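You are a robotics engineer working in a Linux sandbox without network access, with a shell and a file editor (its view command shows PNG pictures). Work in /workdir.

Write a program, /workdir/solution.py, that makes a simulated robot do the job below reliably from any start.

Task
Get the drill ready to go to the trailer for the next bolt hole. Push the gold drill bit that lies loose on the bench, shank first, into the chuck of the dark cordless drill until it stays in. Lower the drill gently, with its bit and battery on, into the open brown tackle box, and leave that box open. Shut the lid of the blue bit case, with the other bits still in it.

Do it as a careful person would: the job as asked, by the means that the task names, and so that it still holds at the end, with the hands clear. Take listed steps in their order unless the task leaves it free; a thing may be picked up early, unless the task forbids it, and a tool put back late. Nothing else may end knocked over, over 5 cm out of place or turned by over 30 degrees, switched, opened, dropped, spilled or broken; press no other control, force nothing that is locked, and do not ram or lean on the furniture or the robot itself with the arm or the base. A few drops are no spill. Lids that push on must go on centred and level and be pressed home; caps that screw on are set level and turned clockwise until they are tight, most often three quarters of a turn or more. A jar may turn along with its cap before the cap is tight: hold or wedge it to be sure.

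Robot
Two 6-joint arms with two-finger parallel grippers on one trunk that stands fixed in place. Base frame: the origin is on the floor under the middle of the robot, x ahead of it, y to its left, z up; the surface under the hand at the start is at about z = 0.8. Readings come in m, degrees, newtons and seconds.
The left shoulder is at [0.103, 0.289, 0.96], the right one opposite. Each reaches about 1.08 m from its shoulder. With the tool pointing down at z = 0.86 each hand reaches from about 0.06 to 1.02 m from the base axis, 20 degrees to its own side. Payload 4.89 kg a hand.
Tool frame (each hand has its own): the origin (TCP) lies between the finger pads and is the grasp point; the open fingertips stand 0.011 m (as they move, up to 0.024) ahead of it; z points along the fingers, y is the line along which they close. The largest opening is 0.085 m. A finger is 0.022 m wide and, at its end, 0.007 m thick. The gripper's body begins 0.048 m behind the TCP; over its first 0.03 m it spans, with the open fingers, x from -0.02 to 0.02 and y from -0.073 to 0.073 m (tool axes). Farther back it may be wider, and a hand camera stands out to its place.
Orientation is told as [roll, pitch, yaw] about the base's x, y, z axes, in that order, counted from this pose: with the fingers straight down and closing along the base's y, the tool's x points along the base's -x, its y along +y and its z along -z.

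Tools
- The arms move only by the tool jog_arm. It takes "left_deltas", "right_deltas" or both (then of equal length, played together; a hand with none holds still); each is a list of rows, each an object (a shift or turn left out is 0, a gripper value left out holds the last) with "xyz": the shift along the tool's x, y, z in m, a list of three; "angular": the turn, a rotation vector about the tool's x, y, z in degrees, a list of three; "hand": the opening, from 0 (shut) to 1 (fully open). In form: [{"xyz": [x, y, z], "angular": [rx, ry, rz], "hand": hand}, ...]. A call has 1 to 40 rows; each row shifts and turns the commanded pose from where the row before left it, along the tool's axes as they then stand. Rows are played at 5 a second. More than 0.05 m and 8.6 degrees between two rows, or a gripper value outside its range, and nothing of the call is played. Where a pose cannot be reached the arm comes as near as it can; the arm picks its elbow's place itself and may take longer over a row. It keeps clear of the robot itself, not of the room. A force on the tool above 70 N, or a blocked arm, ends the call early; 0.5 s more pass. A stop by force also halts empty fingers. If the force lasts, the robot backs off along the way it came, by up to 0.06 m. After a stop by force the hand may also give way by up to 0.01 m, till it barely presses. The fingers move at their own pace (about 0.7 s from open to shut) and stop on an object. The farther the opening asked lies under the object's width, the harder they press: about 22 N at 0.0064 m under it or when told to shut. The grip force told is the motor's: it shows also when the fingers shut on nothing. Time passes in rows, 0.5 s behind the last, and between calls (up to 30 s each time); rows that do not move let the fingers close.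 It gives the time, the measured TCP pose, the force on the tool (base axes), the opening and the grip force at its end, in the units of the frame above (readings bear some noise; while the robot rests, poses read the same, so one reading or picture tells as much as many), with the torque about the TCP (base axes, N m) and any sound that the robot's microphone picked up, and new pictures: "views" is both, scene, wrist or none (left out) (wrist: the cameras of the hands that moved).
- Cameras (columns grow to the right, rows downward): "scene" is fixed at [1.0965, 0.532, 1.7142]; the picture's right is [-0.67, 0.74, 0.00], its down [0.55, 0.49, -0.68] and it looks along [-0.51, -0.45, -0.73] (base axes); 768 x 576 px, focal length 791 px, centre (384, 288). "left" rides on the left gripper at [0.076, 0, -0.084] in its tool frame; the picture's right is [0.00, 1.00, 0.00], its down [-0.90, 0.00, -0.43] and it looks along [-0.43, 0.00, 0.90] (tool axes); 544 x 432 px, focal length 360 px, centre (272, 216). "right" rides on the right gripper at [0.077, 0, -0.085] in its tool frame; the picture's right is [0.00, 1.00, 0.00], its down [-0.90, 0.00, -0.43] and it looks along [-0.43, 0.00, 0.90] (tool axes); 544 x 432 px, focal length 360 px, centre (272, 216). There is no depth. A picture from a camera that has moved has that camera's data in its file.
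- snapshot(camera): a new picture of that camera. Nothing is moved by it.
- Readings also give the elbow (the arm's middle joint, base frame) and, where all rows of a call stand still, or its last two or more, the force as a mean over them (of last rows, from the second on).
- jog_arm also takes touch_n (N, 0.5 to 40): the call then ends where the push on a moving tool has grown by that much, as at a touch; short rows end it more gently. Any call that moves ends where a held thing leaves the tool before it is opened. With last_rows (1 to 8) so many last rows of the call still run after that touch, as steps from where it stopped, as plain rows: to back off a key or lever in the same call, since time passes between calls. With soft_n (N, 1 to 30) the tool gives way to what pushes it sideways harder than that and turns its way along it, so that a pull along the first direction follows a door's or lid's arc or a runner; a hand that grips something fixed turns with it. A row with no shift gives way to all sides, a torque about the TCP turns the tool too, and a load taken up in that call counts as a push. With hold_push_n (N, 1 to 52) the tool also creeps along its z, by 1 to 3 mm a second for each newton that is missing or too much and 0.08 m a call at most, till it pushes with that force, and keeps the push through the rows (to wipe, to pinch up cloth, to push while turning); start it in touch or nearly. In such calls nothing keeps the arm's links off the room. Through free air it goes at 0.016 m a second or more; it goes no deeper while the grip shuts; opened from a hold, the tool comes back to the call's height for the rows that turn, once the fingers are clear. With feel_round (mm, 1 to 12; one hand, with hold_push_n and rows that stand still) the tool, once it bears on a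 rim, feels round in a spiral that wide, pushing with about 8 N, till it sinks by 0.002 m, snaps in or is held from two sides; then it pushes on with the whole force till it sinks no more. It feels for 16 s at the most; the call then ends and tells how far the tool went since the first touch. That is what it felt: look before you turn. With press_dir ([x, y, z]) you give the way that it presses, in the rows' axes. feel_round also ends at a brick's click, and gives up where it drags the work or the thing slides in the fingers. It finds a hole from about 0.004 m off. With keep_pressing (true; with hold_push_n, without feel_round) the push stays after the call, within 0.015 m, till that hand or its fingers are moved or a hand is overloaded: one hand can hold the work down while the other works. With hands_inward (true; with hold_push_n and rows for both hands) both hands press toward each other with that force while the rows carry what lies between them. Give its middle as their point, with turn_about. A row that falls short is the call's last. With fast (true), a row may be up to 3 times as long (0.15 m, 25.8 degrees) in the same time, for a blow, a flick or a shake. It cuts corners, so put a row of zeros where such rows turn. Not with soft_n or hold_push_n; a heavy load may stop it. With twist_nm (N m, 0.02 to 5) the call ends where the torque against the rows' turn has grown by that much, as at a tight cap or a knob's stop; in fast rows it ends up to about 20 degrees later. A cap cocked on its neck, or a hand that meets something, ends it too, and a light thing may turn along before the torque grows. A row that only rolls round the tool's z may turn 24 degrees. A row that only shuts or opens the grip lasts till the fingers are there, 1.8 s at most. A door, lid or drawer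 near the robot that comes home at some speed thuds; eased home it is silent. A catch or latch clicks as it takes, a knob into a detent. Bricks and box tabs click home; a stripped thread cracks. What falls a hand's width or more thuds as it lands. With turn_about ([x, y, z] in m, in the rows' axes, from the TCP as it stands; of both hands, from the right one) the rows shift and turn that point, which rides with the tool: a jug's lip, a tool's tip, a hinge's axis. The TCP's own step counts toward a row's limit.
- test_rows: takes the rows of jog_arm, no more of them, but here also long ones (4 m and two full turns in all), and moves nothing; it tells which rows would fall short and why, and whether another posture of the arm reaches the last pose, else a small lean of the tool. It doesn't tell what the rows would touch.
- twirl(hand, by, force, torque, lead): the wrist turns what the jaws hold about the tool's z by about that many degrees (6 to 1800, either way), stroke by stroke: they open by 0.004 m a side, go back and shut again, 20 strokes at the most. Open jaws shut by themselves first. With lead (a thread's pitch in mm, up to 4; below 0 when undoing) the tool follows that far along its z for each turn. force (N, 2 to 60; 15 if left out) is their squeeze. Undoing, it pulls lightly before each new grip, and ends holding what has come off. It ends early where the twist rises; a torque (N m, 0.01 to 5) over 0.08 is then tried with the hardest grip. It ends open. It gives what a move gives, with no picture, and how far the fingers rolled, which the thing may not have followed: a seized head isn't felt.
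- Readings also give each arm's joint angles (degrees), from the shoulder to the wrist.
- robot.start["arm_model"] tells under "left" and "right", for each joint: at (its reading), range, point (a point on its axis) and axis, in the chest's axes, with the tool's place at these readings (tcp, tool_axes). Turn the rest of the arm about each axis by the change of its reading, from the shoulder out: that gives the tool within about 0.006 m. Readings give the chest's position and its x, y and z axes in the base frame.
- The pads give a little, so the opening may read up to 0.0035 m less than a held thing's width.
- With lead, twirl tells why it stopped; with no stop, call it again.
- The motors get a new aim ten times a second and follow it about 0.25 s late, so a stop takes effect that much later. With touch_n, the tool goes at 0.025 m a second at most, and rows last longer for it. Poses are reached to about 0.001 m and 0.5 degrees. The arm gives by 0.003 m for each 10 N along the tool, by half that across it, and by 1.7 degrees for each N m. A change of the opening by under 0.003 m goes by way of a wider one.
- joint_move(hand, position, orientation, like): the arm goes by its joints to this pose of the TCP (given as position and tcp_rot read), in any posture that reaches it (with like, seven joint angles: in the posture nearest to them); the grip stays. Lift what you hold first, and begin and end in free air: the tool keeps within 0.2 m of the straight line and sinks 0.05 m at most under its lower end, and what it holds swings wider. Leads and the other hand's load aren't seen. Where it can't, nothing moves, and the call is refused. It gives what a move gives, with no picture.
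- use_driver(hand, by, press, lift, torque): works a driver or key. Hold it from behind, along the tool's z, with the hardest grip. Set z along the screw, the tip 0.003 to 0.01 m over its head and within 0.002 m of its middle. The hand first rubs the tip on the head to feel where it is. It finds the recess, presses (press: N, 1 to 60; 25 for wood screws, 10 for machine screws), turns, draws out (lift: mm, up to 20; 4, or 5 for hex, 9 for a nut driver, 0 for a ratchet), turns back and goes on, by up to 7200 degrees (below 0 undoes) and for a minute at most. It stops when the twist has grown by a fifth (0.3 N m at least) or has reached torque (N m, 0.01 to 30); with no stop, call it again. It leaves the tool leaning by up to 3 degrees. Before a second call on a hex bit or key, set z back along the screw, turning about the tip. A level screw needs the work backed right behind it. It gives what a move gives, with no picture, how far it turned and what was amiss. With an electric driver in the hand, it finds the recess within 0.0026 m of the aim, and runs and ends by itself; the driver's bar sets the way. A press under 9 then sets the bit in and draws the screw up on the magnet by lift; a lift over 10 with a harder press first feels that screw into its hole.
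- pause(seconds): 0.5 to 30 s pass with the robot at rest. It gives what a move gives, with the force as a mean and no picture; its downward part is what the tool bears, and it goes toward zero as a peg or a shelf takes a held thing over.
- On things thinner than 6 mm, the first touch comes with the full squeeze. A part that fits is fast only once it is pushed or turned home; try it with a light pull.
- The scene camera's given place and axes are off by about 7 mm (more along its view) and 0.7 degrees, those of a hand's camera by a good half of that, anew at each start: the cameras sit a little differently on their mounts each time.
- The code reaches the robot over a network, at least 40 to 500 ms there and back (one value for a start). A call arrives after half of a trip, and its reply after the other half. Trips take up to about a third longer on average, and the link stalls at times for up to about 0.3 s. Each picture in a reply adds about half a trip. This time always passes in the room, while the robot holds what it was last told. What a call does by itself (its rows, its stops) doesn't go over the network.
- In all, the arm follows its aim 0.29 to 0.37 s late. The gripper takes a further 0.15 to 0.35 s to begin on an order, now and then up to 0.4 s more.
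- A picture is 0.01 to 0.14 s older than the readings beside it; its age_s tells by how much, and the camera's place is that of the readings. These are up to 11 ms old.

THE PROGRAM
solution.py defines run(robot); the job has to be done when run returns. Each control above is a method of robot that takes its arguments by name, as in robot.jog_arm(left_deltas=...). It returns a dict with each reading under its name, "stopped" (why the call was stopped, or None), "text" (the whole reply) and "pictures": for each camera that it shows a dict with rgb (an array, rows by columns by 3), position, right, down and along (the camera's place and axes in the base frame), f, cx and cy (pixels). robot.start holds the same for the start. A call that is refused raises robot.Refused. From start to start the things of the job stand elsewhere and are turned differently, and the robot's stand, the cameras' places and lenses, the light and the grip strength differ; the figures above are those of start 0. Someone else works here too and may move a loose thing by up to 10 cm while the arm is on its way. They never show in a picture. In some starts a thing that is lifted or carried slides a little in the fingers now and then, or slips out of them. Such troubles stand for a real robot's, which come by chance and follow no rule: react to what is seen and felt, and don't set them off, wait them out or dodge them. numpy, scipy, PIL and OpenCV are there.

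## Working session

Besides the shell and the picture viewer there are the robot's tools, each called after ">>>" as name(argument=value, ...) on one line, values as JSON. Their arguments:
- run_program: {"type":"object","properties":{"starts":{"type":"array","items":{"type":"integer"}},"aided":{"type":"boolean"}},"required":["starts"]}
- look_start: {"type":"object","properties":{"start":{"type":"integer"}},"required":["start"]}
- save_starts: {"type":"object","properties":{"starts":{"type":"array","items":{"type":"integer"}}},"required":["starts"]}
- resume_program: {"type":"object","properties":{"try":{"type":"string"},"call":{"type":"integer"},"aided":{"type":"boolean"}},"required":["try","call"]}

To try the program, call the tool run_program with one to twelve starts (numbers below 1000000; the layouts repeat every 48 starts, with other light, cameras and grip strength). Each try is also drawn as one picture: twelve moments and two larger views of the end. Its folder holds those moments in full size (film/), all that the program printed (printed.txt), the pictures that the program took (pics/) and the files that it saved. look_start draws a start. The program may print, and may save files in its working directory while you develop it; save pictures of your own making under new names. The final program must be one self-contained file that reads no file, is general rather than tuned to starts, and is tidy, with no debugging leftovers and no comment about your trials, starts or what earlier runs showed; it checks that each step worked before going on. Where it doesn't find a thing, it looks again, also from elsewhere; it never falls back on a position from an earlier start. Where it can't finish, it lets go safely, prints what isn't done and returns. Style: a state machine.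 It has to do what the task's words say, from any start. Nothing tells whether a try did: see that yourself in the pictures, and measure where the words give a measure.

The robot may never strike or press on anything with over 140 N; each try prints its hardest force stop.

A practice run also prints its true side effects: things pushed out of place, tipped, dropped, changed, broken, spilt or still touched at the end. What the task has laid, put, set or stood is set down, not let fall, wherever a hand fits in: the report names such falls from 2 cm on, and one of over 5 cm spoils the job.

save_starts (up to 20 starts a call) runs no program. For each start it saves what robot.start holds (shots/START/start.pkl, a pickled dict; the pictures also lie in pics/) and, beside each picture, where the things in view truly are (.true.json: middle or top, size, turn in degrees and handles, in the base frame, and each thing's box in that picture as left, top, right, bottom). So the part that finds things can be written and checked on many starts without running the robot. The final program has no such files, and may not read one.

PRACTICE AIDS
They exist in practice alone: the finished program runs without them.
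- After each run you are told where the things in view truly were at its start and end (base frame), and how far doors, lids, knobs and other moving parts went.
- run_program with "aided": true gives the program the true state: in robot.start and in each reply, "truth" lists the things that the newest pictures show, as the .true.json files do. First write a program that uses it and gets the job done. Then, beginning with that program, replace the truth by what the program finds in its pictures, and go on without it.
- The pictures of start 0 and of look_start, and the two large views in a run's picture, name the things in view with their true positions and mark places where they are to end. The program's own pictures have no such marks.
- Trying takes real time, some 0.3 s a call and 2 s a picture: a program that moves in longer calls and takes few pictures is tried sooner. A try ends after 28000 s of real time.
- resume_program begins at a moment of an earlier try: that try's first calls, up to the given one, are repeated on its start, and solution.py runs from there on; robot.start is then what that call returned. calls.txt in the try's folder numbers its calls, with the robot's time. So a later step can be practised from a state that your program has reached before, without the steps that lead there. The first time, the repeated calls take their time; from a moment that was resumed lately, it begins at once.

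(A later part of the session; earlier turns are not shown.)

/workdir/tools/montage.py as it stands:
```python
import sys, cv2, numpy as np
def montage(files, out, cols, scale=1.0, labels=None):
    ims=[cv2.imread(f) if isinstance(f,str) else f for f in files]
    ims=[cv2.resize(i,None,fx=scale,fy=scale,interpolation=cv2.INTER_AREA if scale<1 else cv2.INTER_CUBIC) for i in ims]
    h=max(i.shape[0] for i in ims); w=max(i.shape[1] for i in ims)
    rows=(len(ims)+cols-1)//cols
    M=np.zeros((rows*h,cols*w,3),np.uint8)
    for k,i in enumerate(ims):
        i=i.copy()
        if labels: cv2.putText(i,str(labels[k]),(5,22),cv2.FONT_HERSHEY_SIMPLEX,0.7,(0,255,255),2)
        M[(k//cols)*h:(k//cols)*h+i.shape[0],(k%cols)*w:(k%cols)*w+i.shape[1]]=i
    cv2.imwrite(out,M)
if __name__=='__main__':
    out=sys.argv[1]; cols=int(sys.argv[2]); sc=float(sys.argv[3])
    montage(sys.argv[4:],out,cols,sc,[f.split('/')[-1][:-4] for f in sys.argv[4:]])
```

View /workdir/start0/pics/000_scene.png

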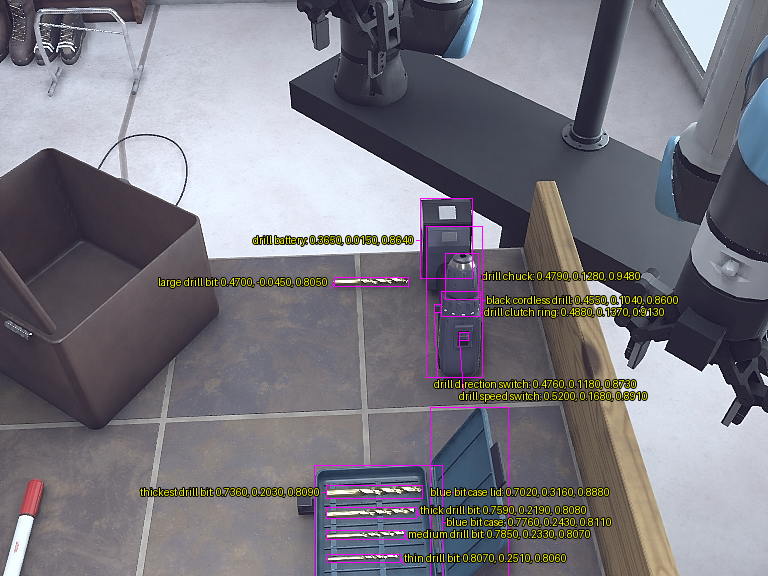

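```bash
cd /workdir; for r in 008_start2 011_start2; do echo == $r; sed -n '/^def run/,$p' runs/$r/solution.py; cat runs/$r/printed.txt | cut -c1-220 | head -40; done; python tools/montage.py tmp/a.png 3 1 runs/008_start2/pics/{009,012,014,017,020,050}_left.png
```

```text
== 008_start2
def run(robot):
    x=X(robot); T=truth(robot.start)
    scene_from_truth(x,T,[0.252,0.086,45])
    s=unit([1,-1,0]); b=np.array([0.470,-0.045,0.8045]); m=x.drill[:3,3]; a=x.drill[:3,2]
    x.go('right',down([0.25,-0.5,1.25]))
    h='left'; phi=25; f=np.radians(phi)
    R=aimed((0,0,0),s*np.sin(f)-EZ*np.cos(f), s)
    low=apply(R,[-0.011,0,0.0244]); g=b-s*0.03
    p=g-low; p[2]=0.8-low[2]+0.001
    G=pose(p,R[:3,:3])
    x.grip(h,0.035)
    print('room',x.space(h).room_at(G))
    x.go(h,pose(EZ*0.08)@G); x.snap(h)
    x.lin(h,G,step=0.01); x.lin(h,G,step=0.01); x.brief(h,'at'); x.snap(h)
    x.grip(h,0); x.brief(h,'shut'); x.snap(h)
    held=inverse(x.tool(h))@aimed(b+s*0.058,-s,EZ)
    print(np.round(held,4))
    x.lin(h,pose(EZ*0.08)@x.tool(h)); x.brief(h,'lift'); print(truth(x.snap(h)).get('large drill bit'))
    C=x.drill@turn(EZ,np.arange(0,360,10))@inverse(held)
    room=x.space(h).room_at(C); print(np.round(room,3))
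    I=C[np.argmax(room)]
    x.go(h,pose(a*0.05)@I,load=np.column_stack([apply(held,beads((0,0,0),(0,0,0.116),0,8)[:,:3]),np.full(8,0.01)])); x.snap(h)
    x.lin(h,pose(a*0.006)@I,step=0.01);x.lin(h,pose(a*0.006)@I,step=0.01); print(truth(x.snap(h)).get('large drill bit')); x.snap('scene')
    print('pred',apply(x.tool(h)@held,[0,0,0.058]))
    x.brief(h,'pre'); F0=x.force(h)
    for k in range(22):
        x.jog(h,[{'xyz':(-held[:3,2]*0.002).tolist()},{},{},{}])
        e=apply(inverse(x.drill)@x.tool(h)@held,[0,0,0])
        F=x.drill[:3,:3].T@(np.array(x.reading[h+'_mean force'])-F0)
        print(k,np.round(e*1000,1),'F',np.round(F,1),x.reading['stopped'], [l for l in x.reading['text'].split('\n') if 'sound' in l or 'click' in l])
        if F[2]>30: break
    print(truth(x.snap(h)).get('large drill bit')); x.snap('scene')
room -1.0
no path left [ 0.449 -0.024  0.908] -1.0
at [0.4485, -0.0235, 0.8283] [-0.2, 24.9, 134.9] F [0.5, -0.5, -0.3] T [-0.02, -0.02, 0.01] w 0.0346 0.1 []
shut [0.4485, -0.0236, 0.8284] [-0.2, 24.9, 135.0] F [0.3, 0.7, 0.2] T [-0.02, -0.01, 0.05] w 0.0093 36.7 []
[[ 4.21e-01 -0.00e+00 -9.07e-01  7.01e-02]
 [-3.20e-03 -1.00e+00 -1.50e-03  1.00e-04]
 [-9.07e-01  3.50e-03 -4.21e-01  5.89e-02]
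 [ 0.00e+00  0.00e+00  0.00e+00  1.00e+00]]
lift [0.448, -0.0253, 0.9086] [-0.2, 24.9, 134.9] F [0.1, -0.8, -0.7] T [0.0, 0.04, 0.01] w 0.0093 37.1 []
{'name': 'large drill bit', 'centre': [0.469, -0.047, 0.885], 'size': [0.009, 0.009, 0.116], 'yaw': -136.0, 'tilt': 90, 'foot_top_z': [0.88, 0.89]}
[ 0.069  0.069  0.069  0.069  0.069  0.069  0.069  0.069  0.069  0.069
  0.069  0.069  0.069  0.069  0.066 -1.    -1.    -1.    -1.    -1.
 -1.    -1.    -1.    -1.    -1.    -1.    -1.    -1.    -1.    -1.
  0.007  0.013  0.023  0.036  0.053  0.069]
{'name': 'large drill bit', 'centre': [0.639, 0.02, 1.036], 'size': [0.009, 0.009, 0.116], 'yaw': 69.0, 'tilt': 19, 'foot_top_z': [0.979, 1.093]}
pred [0.63916576 0.01911019 1.03606391]
pre [0.627, 0.0311, 1.0707] [-18.7, -48.8, -4.5] F [0.4, -0.7, -0.8] T [0.0, -0.03, 0.02] w 0.0093 37.4 []
0 [0.5 0.2 4.1] F [ 0.1  0.2 -0.1] None []
1 [ 1.5 -0.2  2. ] F [ 0.   0.2 -0.4] None []
2 [1.  0.3 0.8] F [-0.1  0.4 -0.1] None []
3 [ 1.5  0.9 -1.7] F [ 0.2  0.2 -0.1] None []
4 [ 0.5 -0.3 -3.6] F [ 0.1  0.2 -0.1] None []
5 [ 0.4 -0.7 -5.7] F [0.  1.1 0. ] None []
6 [ 0.8 -0.3 -8.1] F [ 0.1  0.7 -0.2] None []
7 [  0.2   0.1 -10.1] F [ 0.2  0.3 -0.2] None []
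8 [  1.   -0.  -11.5] F [-0.3  0.1  0.2] None []
9 [  1.5   0.4 -14.1] F [-0.3  0.2 -0.2] None []
10 [  0.8   0.4 -16.3] F [ 0.2  0.4 -0.2] None []
11 [  0.9   0.2 -17.6] F [-0.1  0.2  0.1] None []
12 [  0.6   0.4 -19.6] F [-0.2  0.1 -0.2] None []
13 [  0.9  -0.1 -21.3] F [-0.2  0.8  3.1] None []
14 [  0.8  -0.3 -21.3] F [0.3 0.3 6.7] None []
15 [  0.9   0.1 -21.4] F [-0.4 -0.   8.6] None []
16 [  0.5   0.1 -21.7] F [ 0.5  0.3 12.2] None []
17 [ -0.1  -0.9 -22.6] F [-1.6 -1.8 15.3] None []
18 [ -0.   -0.7 -22.8] F [-1.4 -2.8 17.9] None []
19 [  0.2  -0.7 -22.9] F [-1.5 -2.3 20.8] None []
20 [ -0.6  -0.9 -23.1] F [-1.2 -0.3 23.8] None []
21 [ -0.5  -0.8 -25.3] F [-1.2 -1.  24.5] None []
{'name': 'large drill bit', 'centre': [0.629, 0.015, 1.01], 'size': [0.009, 0.009, 0.116], 'yaw': 69.0, 'tilt': 19, 'foot_top_z': [0.953, 1.067]}
== 011_start2
def run(robot):
    x=X(robot); h='left'
    T={'brown tackle box':{'centre':[0.828,-0.241],'yaw':-41},'blue bit case':{'centre':[0.776,0.243],'yaw':-135},'drill chuck':{'axis':[0.302,0.116,0.946],'pivot':[0.62,0.011,0.976]}}
    scene_from_truth(x,T,[0.252,0.086,45])
    held=aimed([0.0701,0.0001,0.0589],[-0.907,-0.0015,-0.421],EZ)
    known=set(l.split(':')[0] for l in robot.start['text'].split('\n'))
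    def step(d):
        x.jog(h,[{'xyz':(-held[:3,2]*d).tolist()},{},{},{}])
        e=apply(inverse(x.drill)@x.tool(h)@held,[0,0,0])
        F=x.drill[:3,:3].T@(np.array(x.reading[h+'_mean force']))
        print('%.1f:%.1f'%(e[2]*1000,F[2]),*[l for l in x.reading['text'].split('\n') if l.split(':')[0] not in known],end=' | ')
        return F[2],e[2]
    for lim in (3.5,6,9,13,17):
        print('\npush',lim)
        for k in range(20):
            if step(0.001)[0]>lim: break
        print('\npull')
        for k in range(20):
            f,e=step(-0.0015)
            if f<-6 or e>-0.019: break
        if f<-6: break
    if f<-6: step(0.003)
    x.grip(h,0.04)
    x.lin(h,x.tool(h)@pose((0,0,-0.06)))
    print(truth(x.snap(h)).get('large drill bit'))
    bit=moved([rod((0,0,0),(0,0,0.094),0.0045)],x.drill)
    x.blocks+=bit
    x.grip(h,0.056)
    C=[(gam,flip,x.drill@pose((0,-0.095,-0.114))@turn(EY,gam)@turn(EX,-(10 if flip==0 else 7))@aimed((0,0,0),-EZ,-EY)@turn(EZ,flip)@pose((0,0,-0.008))) for gam in (-35,35) for flip in (0,180)]
    room=[float(x.space(h).room_at(c[2])) for c in C]; print(room)
    gam,flip,G=C[np.argmax(room)]
    if not x.go(h,G@pose((0,0,-0.08))): return
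    x.snap(h)
    x.lin(h,G,step=0.01); x.brief(h,'at'); x.snap(h)
    x.grip(h,0); x.brief(h,'shut')
    print(truth(x.snap(h)).get('drill chuck'))
    for dz in (0.01,0.02):
        x.lin(h,pose(EZ*dz)@x.tool(h),step=0.005); print(x.force(h)); x.brief(h,'lift')
        print(truth(x.snap('scene')).get('drill chuck'))
    print(np.round(inverse(x.drill)@G,3).tolist())

push 3.5
-19.5:0.0 | -20.5:-0.6 | -21.3:-0.6 | -22.4:-0.4 | -22.7:1.5 | -22.7:3.7 | 
pull
-22.6:1.1 | -21.0:-0.5 | -19.9:-0.5 | -17.9:-0.5 | 
push 6
-18.8:-0.4 | -21.0:-0.2 | -22.2:-0.5 | -22.8:0.5 | -22.8:-0.0 | -22.9:2.3 | -22.9:5.0 | -23.0:7.2 | 
pull
-22.7:3.2 | -22.1:-0.4 | -22.1:-0.5 | -20.7:-0.5 | -18.6:-0.4 | 
push 9
-20.0:-0.4 | -21.3:-0.4 | -21.2:-0.3 | -21.5:-0.2 | -22.4:-0.4 | -22.8:2.2 | -22.9:3.3 | -22.9:5.5 | -23.0:9.1 | 
pull
-22.9:7.3 | -22.9:3.1 | -21.7:-0.7 | -20.7:-0.9 | -18.8:-0.4 | 
push 13
-20.3:-0.5 | -21.2:-0.2 | -21.2:-0.6 | -22.7:-0.3 | -22.9:2.1 | -23.0:5.2 | -23.0:7.1 | -23.0:7.3 | -23.2:10.0 | -23.3:10.7 | -24.1:13.2 heard: snap | 
pull
-24.1:9.3 | -24.0:8.0 | -24.0:4.1 | -24.0:1.9 | -23.9:-2.1 | -23.6:-3.8 | -19.9:-2.4 stopped in row 4 (left hand): the held thing left the tool; the commanded pose is now the measured one | -18.7:-0.1 | 
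push 17
-19.6:-0.1 | -20.5:0.1 | -21.8:-0.3 | -22.9:0.2 | -23.9:0.1 | -25.1:-0.1 | -25.9:-0.0 | -26.4:0.2 | -28.4:-0.0 | -29.6:-0.2 | -29.6:-0.1 | -29.4:0.2 | -31.8:-0.1 | -31.8:0.1 | -33.7:0.1 | -33.7:0.0 | -34.9:0.0 | -35.7:0.
pull
-35.9:0.0 | -35.0:-0.2 | -32.8:0.1 | -31.9:0.1 | -29.5:0.0 | -28.7:0.2 | -26.7:0.1 | -25.8:-0.0 | -24.7:0.1 | -23.3:-0.2 | -21.3:0.1 | -18.8:0.2 | {'name': 'large drill bit', 'centre': [0.639, 0.009, 1.01], 'size': [0.00
[-0.007286432147026063, -0.010639047056436535, -0.0020577877163887037, -0.0037716261446475996]
no path left [0.66  0.079 0.909] -0.019697401463985444
```

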